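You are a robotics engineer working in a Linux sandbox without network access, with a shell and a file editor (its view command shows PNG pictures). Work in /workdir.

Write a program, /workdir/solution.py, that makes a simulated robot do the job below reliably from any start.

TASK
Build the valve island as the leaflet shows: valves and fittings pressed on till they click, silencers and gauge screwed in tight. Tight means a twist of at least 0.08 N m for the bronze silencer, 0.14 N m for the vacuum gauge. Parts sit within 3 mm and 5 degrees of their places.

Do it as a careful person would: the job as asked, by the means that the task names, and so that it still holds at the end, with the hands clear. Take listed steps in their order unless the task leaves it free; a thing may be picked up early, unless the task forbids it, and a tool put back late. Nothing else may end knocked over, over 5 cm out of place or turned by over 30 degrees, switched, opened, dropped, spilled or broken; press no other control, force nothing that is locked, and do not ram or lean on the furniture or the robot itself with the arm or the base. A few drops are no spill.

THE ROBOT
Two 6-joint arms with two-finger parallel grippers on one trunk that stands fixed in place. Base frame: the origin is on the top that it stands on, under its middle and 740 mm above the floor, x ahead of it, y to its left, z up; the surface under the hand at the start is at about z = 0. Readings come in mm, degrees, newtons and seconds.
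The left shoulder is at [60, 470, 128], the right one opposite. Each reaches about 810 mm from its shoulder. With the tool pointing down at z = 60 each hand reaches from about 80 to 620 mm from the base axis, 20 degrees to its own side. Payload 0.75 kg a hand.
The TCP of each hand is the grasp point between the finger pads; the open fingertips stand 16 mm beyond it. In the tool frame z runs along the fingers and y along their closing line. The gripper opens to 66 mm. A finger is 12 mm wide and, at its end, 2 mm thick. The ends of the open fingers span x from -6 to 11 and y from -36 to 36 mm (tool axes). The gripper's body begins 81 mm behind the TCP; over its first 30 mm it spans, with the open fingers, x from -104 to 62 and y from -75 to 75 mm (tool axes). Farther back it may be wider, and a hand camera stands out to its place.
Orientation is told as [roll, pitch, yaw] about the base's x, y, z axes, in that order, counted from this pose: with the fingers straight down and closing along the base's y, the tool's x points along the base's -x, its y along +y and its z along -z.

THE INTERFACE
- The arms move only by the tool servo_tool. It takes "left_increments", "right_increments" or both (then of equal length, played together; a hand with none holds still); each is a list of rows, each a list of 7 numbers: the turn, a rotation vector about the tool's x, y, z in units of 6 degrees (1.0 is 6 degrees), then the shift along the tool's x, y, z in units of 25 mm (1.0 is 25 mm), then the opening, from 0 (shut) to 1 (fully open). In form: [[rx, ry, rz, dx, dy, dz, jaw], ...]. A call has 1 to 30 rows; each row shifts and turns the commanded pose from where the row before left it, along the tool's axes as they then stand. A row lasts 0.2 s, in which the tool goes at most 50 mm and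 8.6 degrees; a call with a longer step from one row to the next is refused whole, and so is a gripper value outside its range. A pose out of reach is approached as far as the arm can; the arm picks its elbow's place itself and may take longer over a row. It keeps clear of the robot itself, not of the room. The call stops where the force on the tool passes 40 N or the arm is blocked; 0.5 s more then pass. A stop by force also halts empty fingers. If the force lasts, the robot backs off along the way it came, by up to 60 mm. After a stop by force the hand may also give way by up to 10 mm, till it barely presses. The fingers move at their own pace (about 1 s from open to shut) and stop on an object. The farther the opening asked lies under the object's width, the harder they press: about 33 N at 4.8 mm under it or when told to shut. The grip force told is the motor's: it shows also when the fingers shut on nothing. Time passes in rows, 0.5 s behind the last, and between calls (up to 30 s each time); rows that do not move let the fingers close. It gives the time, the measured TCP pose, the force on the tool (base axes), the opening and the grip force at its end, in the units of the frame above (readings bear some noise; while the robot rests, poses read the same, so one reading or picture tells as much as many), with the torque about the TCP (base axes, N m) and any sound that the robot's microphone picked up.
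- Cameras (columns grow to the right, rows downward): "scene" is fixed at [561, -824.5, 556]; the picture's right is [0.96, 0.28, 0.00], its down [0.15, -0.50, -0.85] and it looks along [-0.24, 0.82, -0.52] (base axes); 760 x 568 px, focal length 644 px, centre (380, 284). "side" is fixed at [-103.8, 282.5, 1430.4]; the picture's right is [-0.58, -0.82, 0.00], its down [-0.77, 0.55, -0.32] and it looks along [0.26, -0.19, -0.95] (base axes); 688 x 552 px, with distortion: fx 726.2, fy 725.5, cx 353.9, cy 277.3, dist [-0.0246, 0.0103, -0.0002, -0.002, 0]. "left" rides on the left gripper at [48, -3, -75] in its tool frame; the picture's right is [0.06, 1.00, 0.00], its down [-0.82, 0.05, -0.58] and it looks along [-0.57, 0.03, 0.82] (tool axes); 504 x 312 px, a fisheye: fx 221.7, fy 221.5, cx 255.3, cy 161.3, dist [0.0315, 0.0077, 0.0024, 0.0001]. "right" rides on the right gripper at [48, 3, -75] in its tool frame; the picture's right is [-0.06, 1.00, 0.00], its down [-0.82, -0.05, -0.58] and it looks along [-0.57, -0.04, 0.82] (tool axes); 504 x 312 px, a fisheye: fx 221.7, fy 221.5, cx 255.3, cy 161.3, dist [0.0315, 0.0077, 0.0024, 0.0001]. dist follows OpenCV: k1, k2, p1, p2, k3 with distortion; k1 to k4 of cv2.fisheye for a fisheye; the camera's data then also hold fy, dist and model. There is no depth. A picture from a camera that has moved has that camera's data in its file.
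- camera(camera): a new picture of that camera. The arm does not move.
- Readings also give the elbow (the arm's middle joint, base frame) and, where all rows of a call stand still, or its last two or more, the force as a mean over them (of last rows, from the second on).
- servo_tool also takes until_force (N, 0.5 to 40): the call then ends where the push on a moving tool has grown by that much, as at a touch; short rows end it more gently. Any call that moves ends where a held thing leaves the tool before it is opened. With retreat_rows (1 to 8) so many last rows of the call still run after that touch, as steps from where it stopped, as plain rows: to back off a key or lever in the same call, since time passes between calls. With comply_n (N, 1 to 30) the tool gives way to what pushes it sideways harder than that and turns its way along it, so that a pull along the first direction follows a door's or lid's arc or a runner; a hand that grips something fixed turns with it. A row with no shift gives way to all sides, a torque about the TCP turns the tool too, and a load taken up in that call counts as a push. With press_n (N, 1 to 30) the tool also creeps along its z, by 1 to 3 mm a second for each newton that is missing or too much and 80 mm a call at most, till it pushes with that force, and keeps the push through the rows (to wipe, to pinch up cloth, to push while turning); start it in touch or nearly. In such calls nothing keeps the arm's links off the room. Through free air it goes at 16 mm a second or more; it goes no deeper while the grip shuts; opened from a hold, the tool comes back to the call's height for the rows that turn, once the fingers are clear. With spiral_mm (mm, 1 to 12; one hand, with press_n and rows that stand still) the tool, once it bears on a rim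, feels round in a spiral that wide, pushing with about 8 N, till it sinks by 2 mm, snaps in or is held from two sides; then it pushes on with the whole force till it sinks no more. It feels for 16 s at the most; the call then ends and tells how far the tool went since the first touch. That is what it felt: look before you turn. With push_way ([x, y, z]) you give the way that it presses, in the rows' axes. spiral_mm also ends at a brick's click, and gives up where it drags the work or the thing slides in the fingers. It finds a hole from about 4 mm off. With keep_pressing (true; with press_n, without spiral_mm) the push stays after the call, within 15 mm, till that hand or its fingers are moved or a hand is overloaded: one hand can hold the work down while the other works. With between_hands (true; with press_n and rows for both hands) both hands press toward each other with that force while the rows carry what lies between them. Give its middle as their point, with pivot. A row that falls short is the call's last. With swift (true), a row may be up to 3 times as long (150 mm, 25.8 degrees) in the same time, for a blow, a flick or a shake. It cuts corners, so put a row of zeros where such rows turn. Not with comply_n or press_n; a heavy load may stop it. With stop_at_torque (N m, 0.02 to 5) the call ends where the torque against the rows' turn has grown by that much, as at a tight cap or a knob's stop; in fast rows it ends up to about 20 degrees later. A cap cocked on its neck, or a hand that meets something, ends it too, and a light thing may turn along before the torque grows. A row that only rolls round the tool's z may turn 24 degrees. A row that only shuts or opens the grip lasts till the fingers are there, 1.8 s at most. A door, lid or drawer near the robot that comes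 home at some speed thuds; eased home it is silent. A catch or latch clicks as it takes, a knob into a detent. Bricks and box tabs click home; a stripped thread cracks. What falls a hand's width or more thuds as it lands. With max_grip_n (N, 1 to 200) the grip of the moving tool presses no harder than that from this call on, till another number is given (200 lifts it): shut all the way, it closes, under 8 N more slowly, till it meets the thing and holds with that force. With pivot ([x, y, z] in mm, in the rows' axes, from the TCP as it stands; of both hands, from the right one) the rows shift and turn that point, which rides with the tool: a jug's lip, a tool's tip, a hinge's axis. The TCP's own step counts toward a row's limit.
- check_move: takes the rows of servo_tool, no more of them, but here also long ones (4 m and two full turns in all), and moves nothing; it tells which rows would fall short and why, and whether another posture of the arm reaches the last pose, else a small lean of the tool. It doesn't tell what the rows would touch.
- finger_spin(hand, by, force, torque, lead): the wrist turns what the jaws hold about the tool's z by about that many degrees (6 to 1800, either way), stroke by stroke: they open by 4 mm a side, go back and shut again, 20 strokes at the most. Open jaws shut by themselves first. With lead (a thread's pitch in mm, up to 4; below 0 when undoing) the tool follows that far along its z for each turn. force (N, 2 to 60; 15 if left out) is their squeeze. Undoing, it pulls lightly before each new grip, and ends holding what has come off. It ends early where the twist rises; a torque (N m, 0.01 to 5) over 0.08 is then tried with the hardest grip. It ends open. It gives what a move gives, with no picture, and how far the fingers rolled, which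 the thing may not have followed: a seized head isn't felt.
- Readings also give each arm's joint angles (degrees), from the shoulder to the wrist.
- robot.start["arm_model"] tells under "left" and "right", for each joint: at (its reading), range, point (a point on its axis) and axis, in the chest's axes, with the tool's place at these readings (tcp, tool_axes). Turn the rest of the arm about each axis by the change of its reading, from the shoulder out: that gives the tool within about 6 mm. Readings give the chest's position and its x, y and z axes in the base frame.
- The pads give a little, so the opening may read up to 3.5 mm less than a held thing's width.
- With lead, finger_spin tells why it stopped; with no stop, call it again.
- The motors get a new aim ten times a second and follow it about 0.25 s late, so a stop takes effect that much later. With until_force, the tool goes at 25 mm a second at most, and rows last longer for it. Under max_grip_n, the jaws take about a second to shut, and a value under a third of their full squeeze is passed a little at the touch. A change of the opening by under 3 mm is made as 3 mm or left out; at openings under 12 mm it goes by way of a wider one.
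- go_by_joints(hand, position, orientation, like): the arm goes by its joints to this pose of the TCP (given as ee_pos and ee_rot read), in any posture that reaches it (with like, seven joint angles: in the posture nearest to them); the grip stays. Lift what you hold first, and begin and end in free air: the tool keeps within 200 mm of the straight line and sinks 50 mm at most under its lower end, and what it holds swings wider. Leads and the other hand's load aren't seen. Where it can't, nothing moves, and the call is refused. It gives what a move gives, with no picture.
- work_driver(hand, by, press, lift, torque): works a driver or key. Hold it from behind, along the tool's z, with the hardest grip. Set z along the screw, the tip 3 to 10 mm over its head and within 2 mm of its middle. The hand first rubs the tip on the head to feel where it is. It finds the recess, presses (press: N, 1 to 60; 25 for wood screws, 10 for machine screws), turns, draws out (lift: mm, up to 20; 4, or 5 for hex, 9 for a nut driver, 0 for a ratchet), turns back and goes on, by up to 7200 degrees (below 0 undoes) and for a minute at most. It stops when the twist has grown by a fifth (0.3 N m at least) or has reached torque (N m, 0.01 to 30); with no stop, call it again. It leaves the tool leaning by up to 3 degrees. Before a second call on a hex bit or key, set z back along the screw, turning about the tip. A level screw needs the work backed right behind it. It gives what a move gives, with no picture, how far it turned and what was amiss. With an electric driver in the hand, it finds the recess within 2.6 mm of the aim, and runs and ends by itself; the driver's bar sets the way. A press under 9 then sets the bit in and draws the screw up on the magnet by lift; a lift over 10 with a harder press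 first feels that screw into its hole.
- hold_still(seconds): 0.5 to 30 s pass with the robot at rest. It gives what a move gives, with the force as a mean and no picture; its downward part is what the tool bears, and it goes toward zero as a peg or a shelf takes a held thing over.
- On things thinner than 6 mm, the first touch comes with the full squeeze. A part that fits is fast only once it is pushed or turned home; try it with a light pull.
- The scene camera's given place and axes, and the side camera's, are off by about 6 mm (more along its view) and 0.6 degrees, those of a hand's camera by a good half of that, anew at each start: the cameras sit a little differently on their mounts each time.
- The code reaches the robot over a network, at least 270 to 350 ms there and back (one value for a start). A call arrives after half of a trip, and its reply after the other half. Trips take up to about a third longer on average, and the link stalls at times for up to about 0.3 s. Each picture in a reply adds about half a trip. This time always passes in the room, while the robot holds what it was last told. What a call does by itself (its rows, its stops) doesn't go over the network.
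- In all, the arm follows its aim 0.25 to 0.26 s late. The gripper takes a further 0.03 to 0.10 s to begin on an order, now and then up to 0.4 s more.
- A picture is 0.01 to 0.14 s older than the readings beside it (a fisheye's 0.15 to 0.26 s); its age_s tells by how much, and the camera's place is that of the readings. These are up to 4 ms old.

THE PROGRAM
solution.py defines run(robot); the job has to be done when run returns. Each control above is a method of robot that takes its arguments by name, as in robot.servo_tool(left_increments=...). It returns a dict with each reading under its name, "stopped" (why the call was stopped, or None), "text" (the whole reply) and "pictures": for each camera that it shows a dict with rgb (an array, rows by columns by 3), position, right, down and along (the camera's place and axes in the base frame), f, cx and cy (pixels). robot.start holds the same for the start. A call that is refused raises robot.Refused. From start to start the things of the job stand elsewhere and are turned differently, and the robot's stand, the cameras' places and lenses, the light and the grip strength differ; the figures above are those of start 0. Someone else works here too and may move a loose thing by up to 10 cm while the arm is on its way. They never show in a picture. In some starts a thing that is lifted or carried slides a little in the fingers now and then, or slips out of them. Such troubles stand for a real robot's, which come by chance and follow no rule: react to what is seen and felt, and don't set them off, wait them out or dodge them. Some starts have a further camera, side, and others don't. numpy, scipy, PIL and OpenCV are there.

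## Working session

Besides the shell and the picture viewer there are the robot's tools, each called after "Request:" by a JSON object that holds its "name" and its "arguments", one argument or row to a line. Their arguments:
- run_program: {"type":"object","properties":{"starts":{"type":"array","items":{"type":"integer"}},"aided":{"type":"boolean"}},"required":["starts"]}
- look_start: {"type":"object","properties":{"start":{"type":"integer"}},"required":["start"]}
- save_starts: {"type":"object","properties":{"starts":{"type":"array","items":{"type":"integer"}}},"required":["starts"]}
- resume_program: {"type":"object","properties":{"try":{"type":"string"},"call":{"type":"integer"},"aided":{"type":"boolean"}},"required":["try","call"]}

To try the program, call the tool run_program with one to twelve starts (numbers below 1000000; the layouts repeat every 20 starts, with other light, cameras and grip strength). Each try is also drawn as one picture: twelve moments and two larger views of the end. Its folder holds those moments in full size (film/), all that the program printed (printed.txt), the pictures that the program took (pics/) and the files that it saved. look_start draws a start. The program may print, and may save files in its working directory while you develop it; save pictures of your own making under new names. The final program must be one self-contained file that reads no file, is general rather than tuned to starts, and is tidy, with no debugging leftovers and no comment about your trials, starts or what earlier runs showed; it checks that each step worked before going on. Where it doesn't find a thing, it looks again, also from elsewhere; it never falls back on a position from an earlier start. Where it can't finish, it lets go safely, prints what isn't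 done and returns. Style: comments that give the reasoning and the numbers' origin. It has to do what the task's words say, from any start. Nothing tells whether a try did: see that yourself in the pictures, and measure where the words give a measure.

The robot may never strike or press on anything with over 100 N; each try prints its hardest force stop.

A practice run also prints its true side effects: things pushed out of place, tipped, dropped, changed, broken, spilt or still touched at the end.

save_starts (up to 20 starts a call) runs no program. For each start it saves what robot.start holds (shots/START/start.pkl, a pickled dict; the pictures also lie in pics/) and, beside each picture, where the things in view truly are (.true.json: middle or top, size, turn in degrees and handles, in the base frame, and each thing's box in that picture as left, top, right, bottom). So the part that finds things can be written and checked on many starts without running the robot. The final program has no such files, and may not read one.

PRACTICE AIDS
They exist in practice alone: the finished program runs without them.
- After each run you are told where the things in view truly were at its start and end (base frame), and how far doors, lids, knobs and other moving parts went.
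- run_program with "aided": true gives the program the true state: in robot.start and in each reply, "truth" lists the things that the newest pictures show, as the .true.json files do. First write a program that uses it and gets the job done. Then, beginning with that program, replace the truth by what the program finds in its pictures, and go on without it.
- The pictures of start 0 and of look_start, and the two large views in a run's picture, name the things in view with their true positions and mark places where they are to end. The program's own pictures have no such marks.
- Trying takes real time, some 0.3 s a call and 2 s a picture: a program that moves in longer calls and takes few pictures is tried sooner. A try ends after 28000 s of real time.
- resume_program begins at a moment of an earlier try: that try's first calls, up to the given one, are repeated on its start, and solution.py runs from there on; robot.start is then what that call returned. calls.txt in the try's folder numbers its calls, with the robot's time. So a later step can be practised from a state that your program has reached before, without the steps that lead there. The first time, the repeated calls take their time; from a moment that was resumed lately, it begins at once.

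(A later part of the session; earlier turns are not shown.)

```bash
cd /workdir && cat runs/026_start95/printed.txt | head -40; ls runs | tail -16; sed -n 485,530p runs/026_start95/calls.txt | cut -c1-220; cat src/b_arm.py
```

```text
Trouble: a valve seal is not where it was.
Trouble: a solenoid valve has slipped out of the fingers.
Trouble: a solenoid valve is not where it was.
Trouble: the fingers have no room at the seat of a solenoid valve.
Trouble: a solenoid valve is not on its seat.
Trouble: a solenoid valve is not made out in the hand.
Trouble: a solenoid valve is not on its seat.
Trouble: a solenoid valve is not on its seat.
Trouble: no solenoid valve can be gripped.
Trouble: no solenoid valve can be gripped.
Trouble: no solenoid valve can be gripped.
Trouble: no solenoid valve can be gripped.
Trouble: no solenoid valve can be gripped.
Trouble: no solenoid valve can be gripped.
Trouble: no solenoid valve can be gripped.
Trouble: no solenoid valve can be gripped.
Trouble: no solenoid valve can be gripped.
Trouble: no solenoid valve can be gripped.
Trouble: no solenoid valve can be gripped.
Giving up: no solenoid valve can be gripped.
Not done: solenoid valve 4, push-in fitting 1, push-in fitting 2, push-in fitting 3, push-in fitting 4, bronze silencer 1, bronze silencer 2, vacuum gauge 1.
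025_start87
025_start88
025_start89
025_start90
026_start100
026_start91
026_start92
026_start93
026_start94
026_start95
026_start96
026_start97
026_start98
026_start99
027_start95
028_start95
485 930.4 s servo_tool
486 931.6 s servo_tool
487 932.8 s servo_tool
488 934.0 s servo_tool
489 935.5 s servo_tool
490 936.9 s servo_tool
491 938.3 s servo_tool
492 939.7 s servo_tool
493 941.8 s servo_tool
494 942.8 s servo_tool
495 943.8 s servo_tool
496 944.8 s servo_tool
497 946.0 s servo_tool
498 948.3 s servo_tool
499 955.6 s servo_tool
500 957.2 s servo_tool
501 958.2 s servo_tool
502 959.4 s servo_tool
503 960.7 s servo_tool
504 962.0 s servo_tool
505 963.2 s servo_tool
506 965.2 s servo_tool
507 967.5 s servo_tool
508 970.8 s servo_tool
509 971.1 s camera
510 975.1 s servo_tool
511 975.4 s camera
512 977.8 s servo_tool
513 978.1 s camera
514 981.5 s servo_tool
515 981.8 s camera
516 984.0 s servo_tool
517 984.4 s camera
518 987.5 s servo_tool
519 987.9 s camera
520 990.7 s servo_tool
521 991.0 s camera
522 993.6 s servo_tool
523 993.9 s camera
524 1006.6 s servo_tool
525 1007.0 s camera
526 1010.0 s servo_tool
527 1010.3 s camera
528 1014.1 s servo_tool
529 1014.4 s camera
530 1017.0 s servo_tool


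# ---------------------------------------------------------------- the arms

# Link lengths as robot.start["arm_model"] gives them. Its third joint is fixed and left out.
UPPER_ARM = np.array([59.55, 0.0, 300.0])
FOREARM, WRIST_TO_TCP = 300.0, 199.7
# The joints' ranges less 4 degrees, cut so that the arm is never quite stretched or folded, nor its wrist straight.
JOINT_LOW = np.array([-171.0, -100, 30, -130, 12, -171])
JOINT_HIGH = np.array([171.0, 66, 160, 130, 122, 171])
FOLDED = 150        # with the elbow bent farther, the hand may meet the arm's own foot
SIGN = {"left": -1, "right": 1}         # the left arm counts its waist and its two rolls the other way round
FULL_GAP = 66.0
FINGERTIP = np.array([3.4, 0.0, 15.3])      # in the tool's frame: the tips lie a little to the camera's side of the TCP


def shoulder_of(side):
    return np.array([60.0, -470.0 * SIGN[side], 128.0])


def links(side, q):
    """The frames of the upper arm (at the shoulder), the forearm (at the elbow), the wrist and the tool."""
    s = SIGN[side]
    upper = shift(*shoulder_of(side)) @ rot_z(s * q[0]) @ rot_y(q[1])
    fore = upper @ shift(*UPPER_ARM) @ rot_y(q[2])
    wrist = fore @ shift(z=FOREARM) @ rot_z(s * q[3])
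    return upper, fore, wrist, wrist @ rot_y(q[4]) @ rot_z(s * q[5]) @ shift(z=WRIST_TO_TCP)


def forward(side, q):
    return links(side, q)[3]


def jacobian(side, q):
    """Columns: the TCP's shift (mm) and the tool's turn (degrees) for a degree of each joint."""
    upper, fore, wrist, tool = links(side, q)
    s = SIGN[side]
    axes = np.array([[0, 0, s], upper[:3, 1], fore[:3, 1], s * wrist[:3, 2], wrist[:3, 1], s * tool[:3, 2]])
    points = np.array([f[:3, 3] for f in (upper, upper, fore, wrist, wrist, wrist)])
    return np.vstack([np.radians(np.cross(axes, tool[:3, 3] - points)).T, axes.T])


def backward(side, tools):
    """Joint angles (elbow up, wrist not flipped) for one tool pose or a stack of them; NaN where out of reach."""
    s = SIGN[side]
    wrist = tools[..., :3, 3] - WRIST_TO_TCP * tools[..., :3, 2] - shoulder_of(side)
    waist = np.arctan2(wrist[..., 1], wrist[..., 0])
    upper, crook = np.linalg.norm(UPPER_ARM), np.arctan2(UPPER_ARM[0], UPPER_ARM[2])
    cos_bend = ((wrist ** 2).sum(-1) - upper ** 2 - FOREARM ** 2) / (2 * upper * FOREARM)
    bend = np.arccos(np.where(np.abs(cos_bend) < 1, cos_bend, np.nan))
    lean = (np.arctan2(np.hypot(wrist[..., 0], wrist[..., 1]), wrist[..., 2])
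            - np.arctan2(FOREARM * np.sin(bend), upper + FOREARM * cos_bend))
    cw, sw, cp, sp = np.cos(waist), np.sin(waist), np.cos(lean + bend), np.sin(lean + bend)
    fore = np.stack([np.stack(row, -1) for row in
                     ((cw * cp, sw * cp, -sp), (-sw, cw, 0 * cw), (cw * sp, sw * sp, cp))], -2)
    m = fore @ tools[..., :3, :3]
    return np.degrees(np.stack([s * waist, lean - crook, bend + crook, s * np.arctan2(m[..., 1, 2], m[..., 0, 2]),
                                np.arccos(np.clip(m[..., 2, 2], -1, 1)),
                                s * np.arctan2(m[..., 2, 1], -m[..., 2, 0])], -1))


class Arm:
    """One arm. It keeps three things apart: the command, the motors' readings and the true joint angles.

    The true angles are the readings plus six offsets, which calibrate() finds. The readings trail the command by
    the sag and the friction of each joint; moves add that trail to the command beforehand.
    """

    def __init__(self, robot, side):
        self.robot, self.side = robot, side
        self.offset = np.zeros(6)
        self.heard = set()                      # the sounds during its calls
        self.failures = []                      # tool poses at which a grip has failed
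        self.take(robot.start)
        self.jaw = min(1.0, (self.gap + 0.5) / FULL_GAP)
        self.command = self.q.copy()
        self.way = np.zeros(6)                  # the way each joint went last
        picture = robot.start["pictures"][side]
        axes = Rotation.from_matrix(np.array([picture["right"], picture["down"], picture["along"]]).T).as_matrix()
        self.told_mount = inverse(self.tool) @ make_pose(axes, picture["position"])
        self.mount = self.finger_mount = self.told_mount        # the camera in the tool's frame

    def take(self, reply):
        """Notes a reply's readings. The joint angles come rounded to 0.1 degrees, so the pose refines them."""
        self.reply = reply
        rough = np.delete(reply[self.side + "_joint angles"], 2)
        turn = Rotation.from_euler("xyz", reply[self.side + "_ee_rot"], degrees=True).as_matrix()
        tool = forward(self.side, rough)
        miss = np.r_[reply[self.side + "_ee_pos"] - tool[:3, 3],
                     Rotation.from_matrix(turn @ FINGERS_DOWN[:3, :3] @ tool[:3, :3].T).as_rotvec(degrees=True)]
        weight = np.array([1, 1, 1, 3, 3, 3.0])
        rows = np.vstack([jacobian(self.side, rough) * weight[:, None], 3 * np.eye(6)])
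        self.q = rough + np.linalg.lstsq(rows, np.r_[miss * weight, np.zeros(6)], rcond=None)[0]
        self.gap = reply[self.side + "_finger_gap"]
        self.force = np.array(reply[self.side + "_contact_force"])
        self.heard |= set(re.findall(r"\w+", str(reply.get("heard") or "")))

    @property
    def tool(self):
        return forward(self.side, self.q + self.offset)

    def joints_for(self, tools):
        return backward(self.side, tools) - self.offset

    def trail(self, q, way):
        """Reading minus command for joints that come to rest after going the given ways (+1, -1).

        The numbers are the joints' friction and sag, measured in free air. Only the shoulder's depend on the posture,
        by the torque (N m) with which the arm's weight loads it.
        """
        upper, fore, wrist, tool = links(self.side, q)
        out = unit(np.cross(upper[:3, 1], [0, 0, 1.0]))
        elbow, hand, tcp = ((f[:3, 3] - upper[:3, 3]) @ out / 1000 for f in (fore, wrist, tool))
        load = 9.81 * (0.78 * elbow + 0.92 * hand + 0.36 * tcp)
        rising = np.array([-0.17, -0.25 + 0.07 * load, -0.2, -0.25, -0.25, -0.28])
        falling = np.array([0.17, 0.8 + 0.215 * load, 1.05, 0.25, 0.35, 0.28])
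        return np.where(way > 0, rising, np.where(way < 0, falling, (rising + falling) / 2))

    def call(self, control, **arguments):
        try:
            self.take(getattr(self.robot, control)(**arguments))
        except self.robot.Refused as refusal:
            raise Trouble("the robot refused a move (%s)" % refusal) from None
        return self.reply

    def play(self, commands, rest=0, **options):
        """Sends joint commands as rows, one or more to each, and tells whether all of them were carried out."""
        rows, q = [], self.command
        for goal in commands:
            parts = 1
            while True:
                tools = [forward(self.side, q + (goal - q) * i / parts) for i in range(parts + 1)]
                steps = np.array([to_vector(inverse(a) @ b) for a, b in zip(tools, tools[1:])])
                # A row may go 50 mm and 8.6 degrees.
                if np.linalg.norm(steps[:, :3], axis=1).max() < 48 and np.linalg.norm(steps[:, 3:], axis=1).max() < 8.4:
                    break
                parts += 1
            rows += [[*(step[3:] / 6), *(step[:3] / 25), self.jaw] for step in steps]
            q = goal
        rows += [[0, 0, 0, 0, 0, 0, self.jaw]] * rest
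        for first in range(0, len(rows), 30):
            chunk = [[float(v) for v in row] for row in rows[first:first + 30]]
            reply = self.call("servo_tool", **{self.side + "_increments": chunk}, **options)
            if reply["stopped"] or "out of reach" in reply["text"]:
                "spiral_mm" in options or print("   STOP", [l for l in reply["text"].split("\n") if not l.startswith(("left", "right", "chest"))], self.force)  #DBG
                self.lose_track()
                return False
        self.command = q
        return True

    def lose_track(self):
        """After a stop the robot has set the command anew, near to where the arm stands."""
        self.command, self.way = self.q.copy(), np.zeros(6)

    def follow(self, path, rest=0, **options):
        """Takes the readings along a path of joint angles, a row to each."""
        commands, q, way = [], self.q, self.way.copy()
        held = self.q - self.command
        for goal in path:
            going = np.abs(goal - q) > 0.02
            turning_back = going & (np.sign(goal - q) != way)
            way = np.where(going, np.sign(goal - q), way)
            held = np.where(going, self.trail(goal, way), held)
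            if not commands and turning_back.any() and len(path) > 1:
                commands.append(q - held)       # takes up the friction first, so that all joints set off together
            commands.append(goal - held)
            q = goal
        done = self.play(commands, rest, **options)
        if done:
            self.way = way
        return done

    def glide(self, tool, step=6.0, **options):
        """Takes the tool to a pose in a straight line, by step mm a row."""
        start = self.tool
        gap = to_vector(inverse(start) @ tool)
        count = int(np.ceil(max(np.linalg.norm(gap[:3]) / step, np.linalg.norm(gap[3:]) / min(step, 6.0), 1)))
        path = self.joints_for(np.array([between(start, tool, (i + 1) / count) for i in range(count)]))
        if not np.isfinite(path).all() or np.abs(np.diff(np.vstack([self.q, path]), axis=0)).max() > 40:
            raise Trouble("a straight move is out of reach")
        return self.follow(path, **options)

    def swing(self, goals, **options):
        """Goes through the given joint angles, straight in joint space, at up to 40 mm and 7.5 degrees a row."""
        path, q = [], self.q
        for goal in goals:
            tools = [forward(self.side, q + (goal - q) * i / 8) for i in range(9)]
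            steps = np.array([to_vector(inverse(a) @ b) for a, b in zip(tools, tools[1:])])
            count = int(np.ceil(8 * max(np.linalg.norm(steps[:, :3], axis=1).max() / 40,
                                        np.linalg.norm(steps[:, 3:], axis=1).max() / 7.5, 0.1)))
            path += [q + (goal - q) * (i + 1) / count for i in range(count)]
            q = goal
        return self.follow(path, **options)

    def nudge(self, step):
        """Shifts the tool by step (mm, base frame), at 3 mm a row."""
        turn = np.linalg.solve(jacobian(self.side, self.q + self.offset), np.r_[step, 0, 0, 0])
        way = np.sign(turn) * (np.abs(turn) > 0.03)
        # A joint first has to cross what is left of its friction. That is known only to some tenths of a degree.
        slack = way * (self.q - self.command - self.trail(self.q, way))
        turn += way * np.maximum(slack - [0.12, 0.35, 0.35, 0.3, 0.3, 0.3], 0)
        self.way = np.where(way, way, self.way)
        rows = int(np.linalg.norm(step) / 3) + 1
        return self.play([self.command + turn * (i + 1) / rows for i in range(rows)])

    def bear(self, tool, force):
        """Has the tool push straight down with about force newtons, keeping to the vertical through a pose.

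        The joints are springs. Just lowering the command would push sideways too, so each joint is wound up by the
        torque that the push needs of it. Their stiffness (N m a radian) is measured from how far they give under a
        push; the shoulder gives by a further 0.3 degrees.
        """
        q = self.joints_for(raised(tool, self.tool[2, 3] - tool[2, 3]))
        torques = -force * np.degrees(jacobian(self.side, q + self.offset)[2]) / 1000
        wound = np.degrees(torques / [230, 215, 325, 80, 115, 15]) + [0, 0.3, 0, 0, 0, 0]
        command = q - self.trail(q, np.zeros(6)) + wound
        return self.play(np.linspace(self.command, command, 3)[1:], rest=1)

    def funnel(self, tool, way, point=FINGERTIP, length=12.0):
        """Brings a point of the tool exactly to its place, coming along way from about length mm off.

        A joint that turns back must first cross its friction, which makes corrections on the spot futile. So the hand
        comes in by ever smaller steps, each aimed anew, on the slant that best keeps the three big joints turning.
        """
        goal = apply(tool, point)
        sides = unit(np.indices((5, 5)).reshape(2, -1).T - 2.0)
        slants = np.array([length * (np.array([x, y, 0]) / 4 - way) for x, y in sides])
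        turns = np.linalg.solve(jacobian(self.side, self.joints_for(tool) + self.offset), np.c_[slants, 0 * slants].T)
        slant = slants[np.argmax(np.nan_to_num(np.abs(turns[:3].T) * [2, 1, 1]).min(1))]
        tools = np.array([shift(*slant * share) @ tool for share in (1.4, 1.4, 1.2, 1.0)])
        self.resync()
        if not np.isfinite(self.joints_for(tools)).all() or not self.follow(self.joints_for(tools)):
            raise Trouble("the arm can't come near")
        for share in (0.65, 0.35, 0.15, 0.0):
            if not self.nudge(goal + slant * share - apply(self.tool, point)):
                raise Trouble("the arm was stopped")
        print("      funnel", apply(self.tool, point) - goal, to_vector(inverse(tool) @ self.tool)[3:])  #DBG
        return apply(self.tool, point) - goal

    def descend(self, tool, way=UP, point=FINGERTIP, step=4.0):
        """Lowers a point of the tool to its place by steps that are each aimed anew. Returns how far it stays short.

        Where the hand bears on something, the soft arm's command goes on. It stops at 5 mm of that, some 8 N. If no
        such push is read, the joints' friction alone may be holding the hand back, by up to 11 mm.
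        """
        def miss():
            return apply(self.tool, point) - apply(tool, point)

        lag = 0
        for _ in range(int(miss() @ way / step) + 5):
            height = miss() @ way
            if height < 1 or lag > (5 if self.force @ way > 4.5 else 11):
                break
            down = min(height, step + step / 2 * (height < 1.5 * step))
            if not self.nudge(-0.7 * (miss() - height * way) - down * way):
                break
            lag = max(lag + down - (height - miss() @ way), 0)
            print("    lower", miss(), self.force, *self.heard)  #DBG
        return miss() @ way

    def relax(self):
        """Brings the command back to where the arm stands, so that it presses on nothing."""
        self.play([self.q - self.trail(self.q, np.zeros(6))])
        self.way = np.zeros(6)

    def roll(self, degrees):
        """Rolls the tool about its z, by up to 24 degrees a row. Returns the motor's twist at the end, in N m.

        The robot ends the roll if the fingers slip far on what they hold; the twist then counts as without bounds.
        """
        count = max(int(np.ceil(abs(degrees) / 23)), 1)
        rows = [[0, 0, float(degrees) / count / 6, 0, 0, 0, self.jaw]] * count
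        reply = self.call("servo_tool", **{self.side + "_increments": rows})
        self.command = self.command + [0, 0, 0, 0, 0, degrees * SIGN[self.side]]
        if reply["stopped"] or "out of reach" in reply["text"]:
            print("   STOP", reply["stopped"])  #DBG
            self.lose_track()
            if "left the tool" in reply["text"]:
                return np.inf
            raise Trouble("the wrist was stopped")
        return float(-self.tool[:3, 2] @ reply[self.side + "_torque"])

    def set_gap(self, gap, rows=1, **options):
        self.jaw = float(np.clip(gap / FULL_GAP, 0, 1))
        self.play([], rows, **options)

    def resync(self):
        """Gives the command anew, as a whole. Summed up from many rows, it strays by some millimetres."""
        tool = forward(self.side, self.command)
        angles = Rotation.from_matrix((tool @ FINGERS_DOWN)[:3, :3]).as_euler("xyz", degrees=True)
        self.call("go_by_joints", hand=self.side, position=tool[:3, 3].tolist(), orientation=angles.tolist(),
                  like=np.insert(self.command, 2, 0).tolist())

    def seek(self, width):
        """Has the robot feel for a hole in a spiral of this width. That moves the command, so it is given anew."""
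        down = (-forward(self.side, self.command)[2, :3]).tolist()
        self.play([], 2, press_n=8, spiral_mm=width, push_way=down)
        print("    seek", self.reply["clock"], [l[-22:] for l in self.reply["text"].split("\n") if "first touch" in l], bool(self.reply["stopped"]))  #DBG
        self.command, self.way = self.q - self.trail(self.q, np.zeros(6)), np.zeros(6)
        self.resync()

    def look(self):
        picture = self.robot.camera(camera=self.side)["pictures"][self.side]
        return View(picture, self)
```

```bash
cd /workdir && for s in 91 92 93 94 96 97 98 99 100; do echo "== $s"; cat runs/026_start$s/printed.txt | head -20; tail -1 runs/026_start$s/calls.txt; done; ls runs/026_start92 runs/028_start95; cat tmp/seq.py; cat tmp/sheet3.py; ls dev tmp | head -150 | tr '\n' ' '
```

```text
== 91
Trouble: the arm was stopped on its way.
Trouble: a push-in fitting is not where it was.
Trouble: the arm was stopped on its way.
The valve island is built.
1422 2678.4 s servo_tool
== 92
Trouble: a solenoid valve is not where it was.
The valve island is built.
1220 2240.9 s servo_tool
== 93
Trouble: a push-in fitting is not where it was.
The valve island is built.
1234 2225.2 s servo_tool
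== 94
Trouble: a solenoid valve is not where it was.
The valve island is built.
1122 2113.5 s servo_tool
== 96
The valve island is built.
1129 2061.4 s servo_tool
== 97
The valve island is built.
1256 2349.7 s servo_tool
== 98
Trouble: the arm was stopped on its way.
Trouble: a solenoid valve is not where it was.
Trouble: the arm was stopped on its way.
Trouble: the arm was stopped on its way.
The valve island is built.
1223 2227.2 s servo_tool
== 99
Trouble: the fingers have no room at the seat of a valve seal.
The valve island is built.
1159 2148.0 s servo_tool
== 100
The valve island is built.
1175 2174.7 s servo_tool
runs/026_start92:
calls.txt
film
film.png
pics
printed.txt
solution.py

runs/028_start95:
calls.txt
film
film.png
pics
printed.txt
solution.py
import sys
calls=[l.split() for l in open('/workdir/runs/%s/calls.txt'%sys.argv[1])]
seq=''.join({'camera':'C','servo_tool':'.','go_by_joints':'j'}.get(c[3],'?') for c in calls)
for i in range(int(sys.argv[2]),min(len(seq),int(sys.argv[3])),100): print('%5d %6s'%(i+1,calls[i][1]),seq[i:i+100])
import sys,glob,re,os
from PIL import Image,ImageDraw
# usage: run call-numbers...   (camera calls nearest at or after each)
run=sys.argv[1]
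calls=[l.split() for l in open('runs/%s/calls.txt'%run)]
cams=[(int(c[0]),float(c[1])) for c in calls if c[3]=='camera']
pics=sorted((f for f in glob.glob('runs/%s/pics/*.png'%run) if not os.path.basename(f).startswith('000')),key=lambda f:int(os.path.basename(f).split('_')[0]))
sel=[]
for a in sys.argv[2:]:
    if '-' in a:
        lo,hi=map(int,a.split('-')); sel+=[(c,p) for c,p in zip(cams,pics) if lo<=c[0]<=hi]
    else: sel.append(next((c,p) for c,p in zip(cams,pics) if c[0]>=int(a)))
n=len(sel); cols=3 if n<=9 else 4 if n<=16 else 5; w=1512//cols; h=w*312//504
S=Image.new('RGB',(cols*w,-(-n//cols)*h))
for i,(c,p) in enumerate(sel):
    im=Image.open(p).convert('RGB').resize((w,h),Image.LANCZOS); ImageDraw.Draw(im).text((2,2),'%d %.0fs %s'%(*c,os.path.basename(p)[:-4]),fill='yellow')
    S.paste(im,(i%cols*w,i//cols*h))
S.save('tmp/sheet.png'); print(n)
dev: ba.py cal.py cal2.py cam0.py common.py dbg.py e1.py e10.py e11.py e2.py e20.py e21.py e22.py e3.py e4.py e5.py e6.py e7.py e8.py fit0.py geo.py kin0.py lib.py man0.py mkresume.py mkstates.py mkstates2.py mont.py off.py states.py  tmp: 004_start0.pkl 004_start0.png 004_start4.pkl 004_start4.png G.npy a.png a1.py a2.py a3.png a3.py a4.py a5.png a5.py alltruth.py astcmp.py b.png b1.png b1.py b2.py b3.py bear.npy bear.png bear2.npy bias.py body.py c.png c1.py c2.py calib.pkl check.py col0.pkl col12.pkl col4.pkl col9.pkl e_a.py e_b.py e_c.py e_d.py e_e.py e_f.py e_g.py e_h.py ed.py f1.py f2.py f3.py furn.pkl g1.py g2.py g_fitting.png g_gauge.png g_seal.png g_silencer.png g_valve.png hit.py ins.py k.py m1.py manviews.pkl none.py o0.txt o1.py o1.txt o2.py p0.txt p1.py p1.txt p2.py p3.py parts0.pkl parts1.pkl pl1.py plan.py plot.py poses.pkl poses2.pkl q1.py q10.py q11.py q12.py q13.py q14.py q15.py q2.py q3.py q4.py q5.py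 q6.py q7.py q8.py q9.py recal.py s0.txt s1.png s1.py s1.txt s2.py s2.txt s3.py sc0.png sc12.png sc18.png sc6.png sd0.png sd10.png seq.py sheet.png sheet2.py sheet3.py sight_004_start0.pkl sight_004_start4.pkl sil.png sil.py sil2.py solution_024.py solution_026.py src_022 
```

```bash
cd /workdir && cat runs/028_start95/solution.py | head -40; cat runs/028_start95/printed.txt | head -30; echo; python tmp/seq.py 026_start92 0 1300; echo; python tmp/seq.py 026_start91 0 1500; echo; python tmp/seq.py 026_start98 0 1300
```

```text
def run(robot):
    print(robot.start["text"])
    for cam in ("right", "scene"):
        o = robot.camera(camera=cam)
        for t in o.get("truth", []):
            if "valve" in t["name"] and t["centre"][2] > 30: print(cam, {k: v for k, v in t.items() if k in ("name", "centre", "tilt", "yaw")})
clock: 946.0
left_ee_pos: [284.5, 441.9, 229.7]
left_ee_rot: [0.7, -2.7, 3.9]
left_contact_force: [-1.6, -0.4, -0.5]
left_mean force: [-1.46, -0.28, -0.37]
left_torque: [0.02, 0.07, 0.07]
left_finger_gap: 65.5
left_grip_force: 0.1
left_joint angles: [8.2, -26.8, 0.0, 115.6, -1.2, 88.8, 12.1]
left_elbow: [-21.1, 481.9, 423.1]
right_ee_pos: [425.1, -82.1, 42.8]
right_ee_rot: [3.9, 47.7, -81.0]
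right_contact_force: [-1.8, -0.7, -8.5]
right_mean force: [-1.73, -0.55, -8.22]
right_torque: [0.24, -0.06, -0.23]
right_finger_gap: 34.7
right_grip_force: 32.8
right_joint angles: [32.7, 30.7, 0.0, 95.8, 63.3, 46.6, 72.1]
right_elbow: [231.8, -359.9, 356.0]
right joints allow a turn about the tool's z of: [100.0, -240.0]
chest position: [-0.1, 0.0, 128.1]
chest axes: [[1.0, 0.0, -0.0001], [0.0, 1.0, 0.0], [0.0001, 0.0, 1.0]]
right {'name': 'valve seal', 'centre': [433.0, -141.0, 37.0], 'yaw': -88.0, 'tilt': 0}
right {'name': 'valve seal', 'centre': [428.0, -8.0, 37.0], 'yaw': 91.0, 'tilt': 0}
right {'name': 'valve seal', 'centre': [430.0, -52.0, 37.0], 'yaw': -89.0, 'tilt': 0}
right {'name': 'valve seal', 'centre': [432.0, -96.0, 37.0], 'yaw': -88.0, 'tilt': 0}
right {'name': 'solenoid valve', 'centre': [430.0, -61.0, 70.0], 'yaw': -88.0, 'tilt': 20}
right {'name': 'solenoid valve', 'centre': [428.0, -8.0, 66.0], 'yaw': -87.0, 'tilt': 0}
scene {'name': 'valve seal', 'centre': [433.0, -141.0, 37.0], 'yaw': -88.0, 'tilt': 0}
scene {'name': 'valve seal', 'centre': [428.0, -8.0, 37.0], 'yaw': 91.0, 'tilt': 0}

    1    0.2 CCjj..C.C.C.C..C.C.C.C.C.C.C..C.C.C.C..C.C.C.C.C.C.C.C.C.C.C.C.C.C.C.C.C.C.C.C.C.C.C.C.C.C.C.C.C.C..
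  101  207.9 C.C.C.C.C.C.C.C.C.C.C.C.C.C.C.C.C.C.C.C.C.Cj........C..Cj.....j...........C.C.C.C.Cj........C.Cj....
  201  418.1 .j.............C.C.C.C.Cj........C.Cj.....j.............C.C.C.C.Cj.........C.Cj............C..C.C.C.
  301  598.1 .Cj............C.Cj.....j................C....j...............C.C..C.C.C.Cj............C.Cj.........
  401  765.4 ........C....j...............C.C.C.C.C...C.C.C.C.C.C.C.C.C.C.C.Cj............C.Cj................C..
  501  958.5 ..j..................C.C.C.C.C.Cj............C.C.....C.C.C.Cj............C..Cj.................C....
  601 1134.4 j................C.C..C.C.C...Cj.........C.Cj..................C...C.C.C...Cj.........C.Cj..........
  701 1313.0 .......C...C.C.C..Cj.........C.C......C.C.C...Cj..........C.Cj.....j...............C..C....j........
  801 1479.9 ..........C.C....j......................C.C..C.C.C...Cj..........C.C.......C.C.C...Cj..........C.Cj.
  901 1648.9 ...............C...C.C.C...Cj..........C.Cj.....j.........j.C..C...Cj...............................
 1001 1836.0 .....C...C.C..C.C.C...Cj............C.C........C.C.C...Cj..........C.Cj..........C..C..Cj...........
 1101 2032.7 ...........................C...C.C..C.C.C...Cj............C.Cj.........C..C.Cj......................
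 1201 2214.4 ...............C....

    1    0.2 CCjj..C.C.C.C.C.C..C..C.C.C.C..C.C.C.C.C.C.C.C.C.C.C.C.C.C.C.C.C.C.C.C.C.C.C.C.C.C.C.C.C.C.C.C.C.C.C
  101  219.2 ..C.C.C.C.C.C.C.C.C.C.C.C.C.C.C.C.C.C.C.C.C.C.C.C.C..Cj.........C.Cj.....j............C...C.C.C.Cj..
  201  424.2 .......C.C.....C.C.C..Cj........C.Cj..............C...C.C.C..Cj.........C.Cj.....j..............C...
  301  590.9 C.C.C.Cj.........C.Cj............C...C.C.C.Cj............C.Cj.................C...j.................
  401  759.4 C.C..C.C.C.Cj............C.Cj.....j.................C...j..................C.C..C.C.C.Cj............
  501  941.9 C.C.......C.C.C.Cj............C..Cj................C....j.................C.C.C.C.C.Cj............C.
  601 1126.2 C.........C.C.C..Cj............C..Cj.....j................C....j................C.C..C.C.C...Cj.....
  701 1305.1 .....C......C.C.C.C.C.C.C.C.C.C.C...Cj..........C..Cj.........j...Cj..................C..C.C.C..Cj..
  801 1505.5 ........C.C......C.C.C...Cj..........C.Cj.................C...C.C.C...Cj..........C.C......C.C.C...C
  901 1701.2 j..........C.Cj..........j........C...C.C.C...Cj.............C.C........C.C.C...C....C.C.C.C.C.C.C.C
 1001 1901.0 ..C.C.C...Cj.........C.C.......C.C.C..Cj.........C.Cj.................C...C.C.C...Cj..........C.Cj..
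 1101 2081.5 ........C..C...Cj...................................C...C.C.C...Cj............C.....C.C.C.C.C.C.C.C.
 1201 2282.8 C.C.C..Cj...........C.C......C.C.C...Cj...........C.Cj.........C..C..Cj.............................
 1301 2483.9 ......C...C.C.C...Cj............C.Cj..........C..C.Cj...............................................
 1401 2649.5 .................C....

    1    0.3 CCjj..C.C.C.C.C.C..C.C.C.C.C..C.C.C.C..C..C.C.C.C.C.C.C.C.C.C.C.C.C.C.C.C.C.C.C.C.C.C.C.C.C.C.C.C..C
  101  213.3 .C.C.C.C.C.C.C.C.C.C.C.C.C.C.C.C.C.C.C.C..Cj.........C.Cj............C...C.C.C.Cj........C.Cj.......
  201  413.4 .....C...C.C.C.Cj........C.Cj.....j............C...C.C.C.Cj.........C.Cj.....j............C...C.C.C.
  301  585.2 .Cj............C..Cj.....j................C...j................C.C..C.C.C.Cj............C......C.C.C
  401  762.4 .C.C.C.C.C.C.C...C.C.C.C.C.C.C.C.C.C.C.C.C.C.Cj............C.Cj................C....j...............
  501  947.3 ..C.C.C.C.C.Cj...........C.Cj................C....j...............C.C.C.C.C.Cj............C.C.......
  601 1136.8 ..C.C.C.Cj............C......C.C.C.C.C.C.C.C.C.C.C.C.Cj............C..Cj................C....j......
  701 1303.2 ............C.C..C.C.C...Cj..........C..Cj..................C...C.C.C..Cj.........C.Cj..............
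  801 1474.9 ...C...C.C.C...Cj.........C......C.C.C.C.C.C.C.C.C.C.C.C..Cj..........C.Cj................C...C.C.C.
  901 1663.4 .Cj..........C.C......C.C.C...Cj.........C.Cj..................C...C.C.C...Cj..........C.Cj.....j...
 1001 1834.1 .......C..C...Cj...................................C...C.C.C....Cj..........C.Cj..........C..C...Cj.
 1101 2016.6 ..................................C...C.C.C...Cj...........C.Cj.....j.........C..C.Cj...............
 1201 2190.6 ..................C....
```

```bash
cd /workdir && python tmp/sheet3.py 026_start91 704 711 713 1165 1172 1174 && cp tmp/sheet.png tmp/sheet_a.png && python tmp/sheet3.py 026_start98 386 394 396 619 627 629 827 835 837 && cp tmp/sheet.png tmp/sheet_b.png
```

```text
6
9
```

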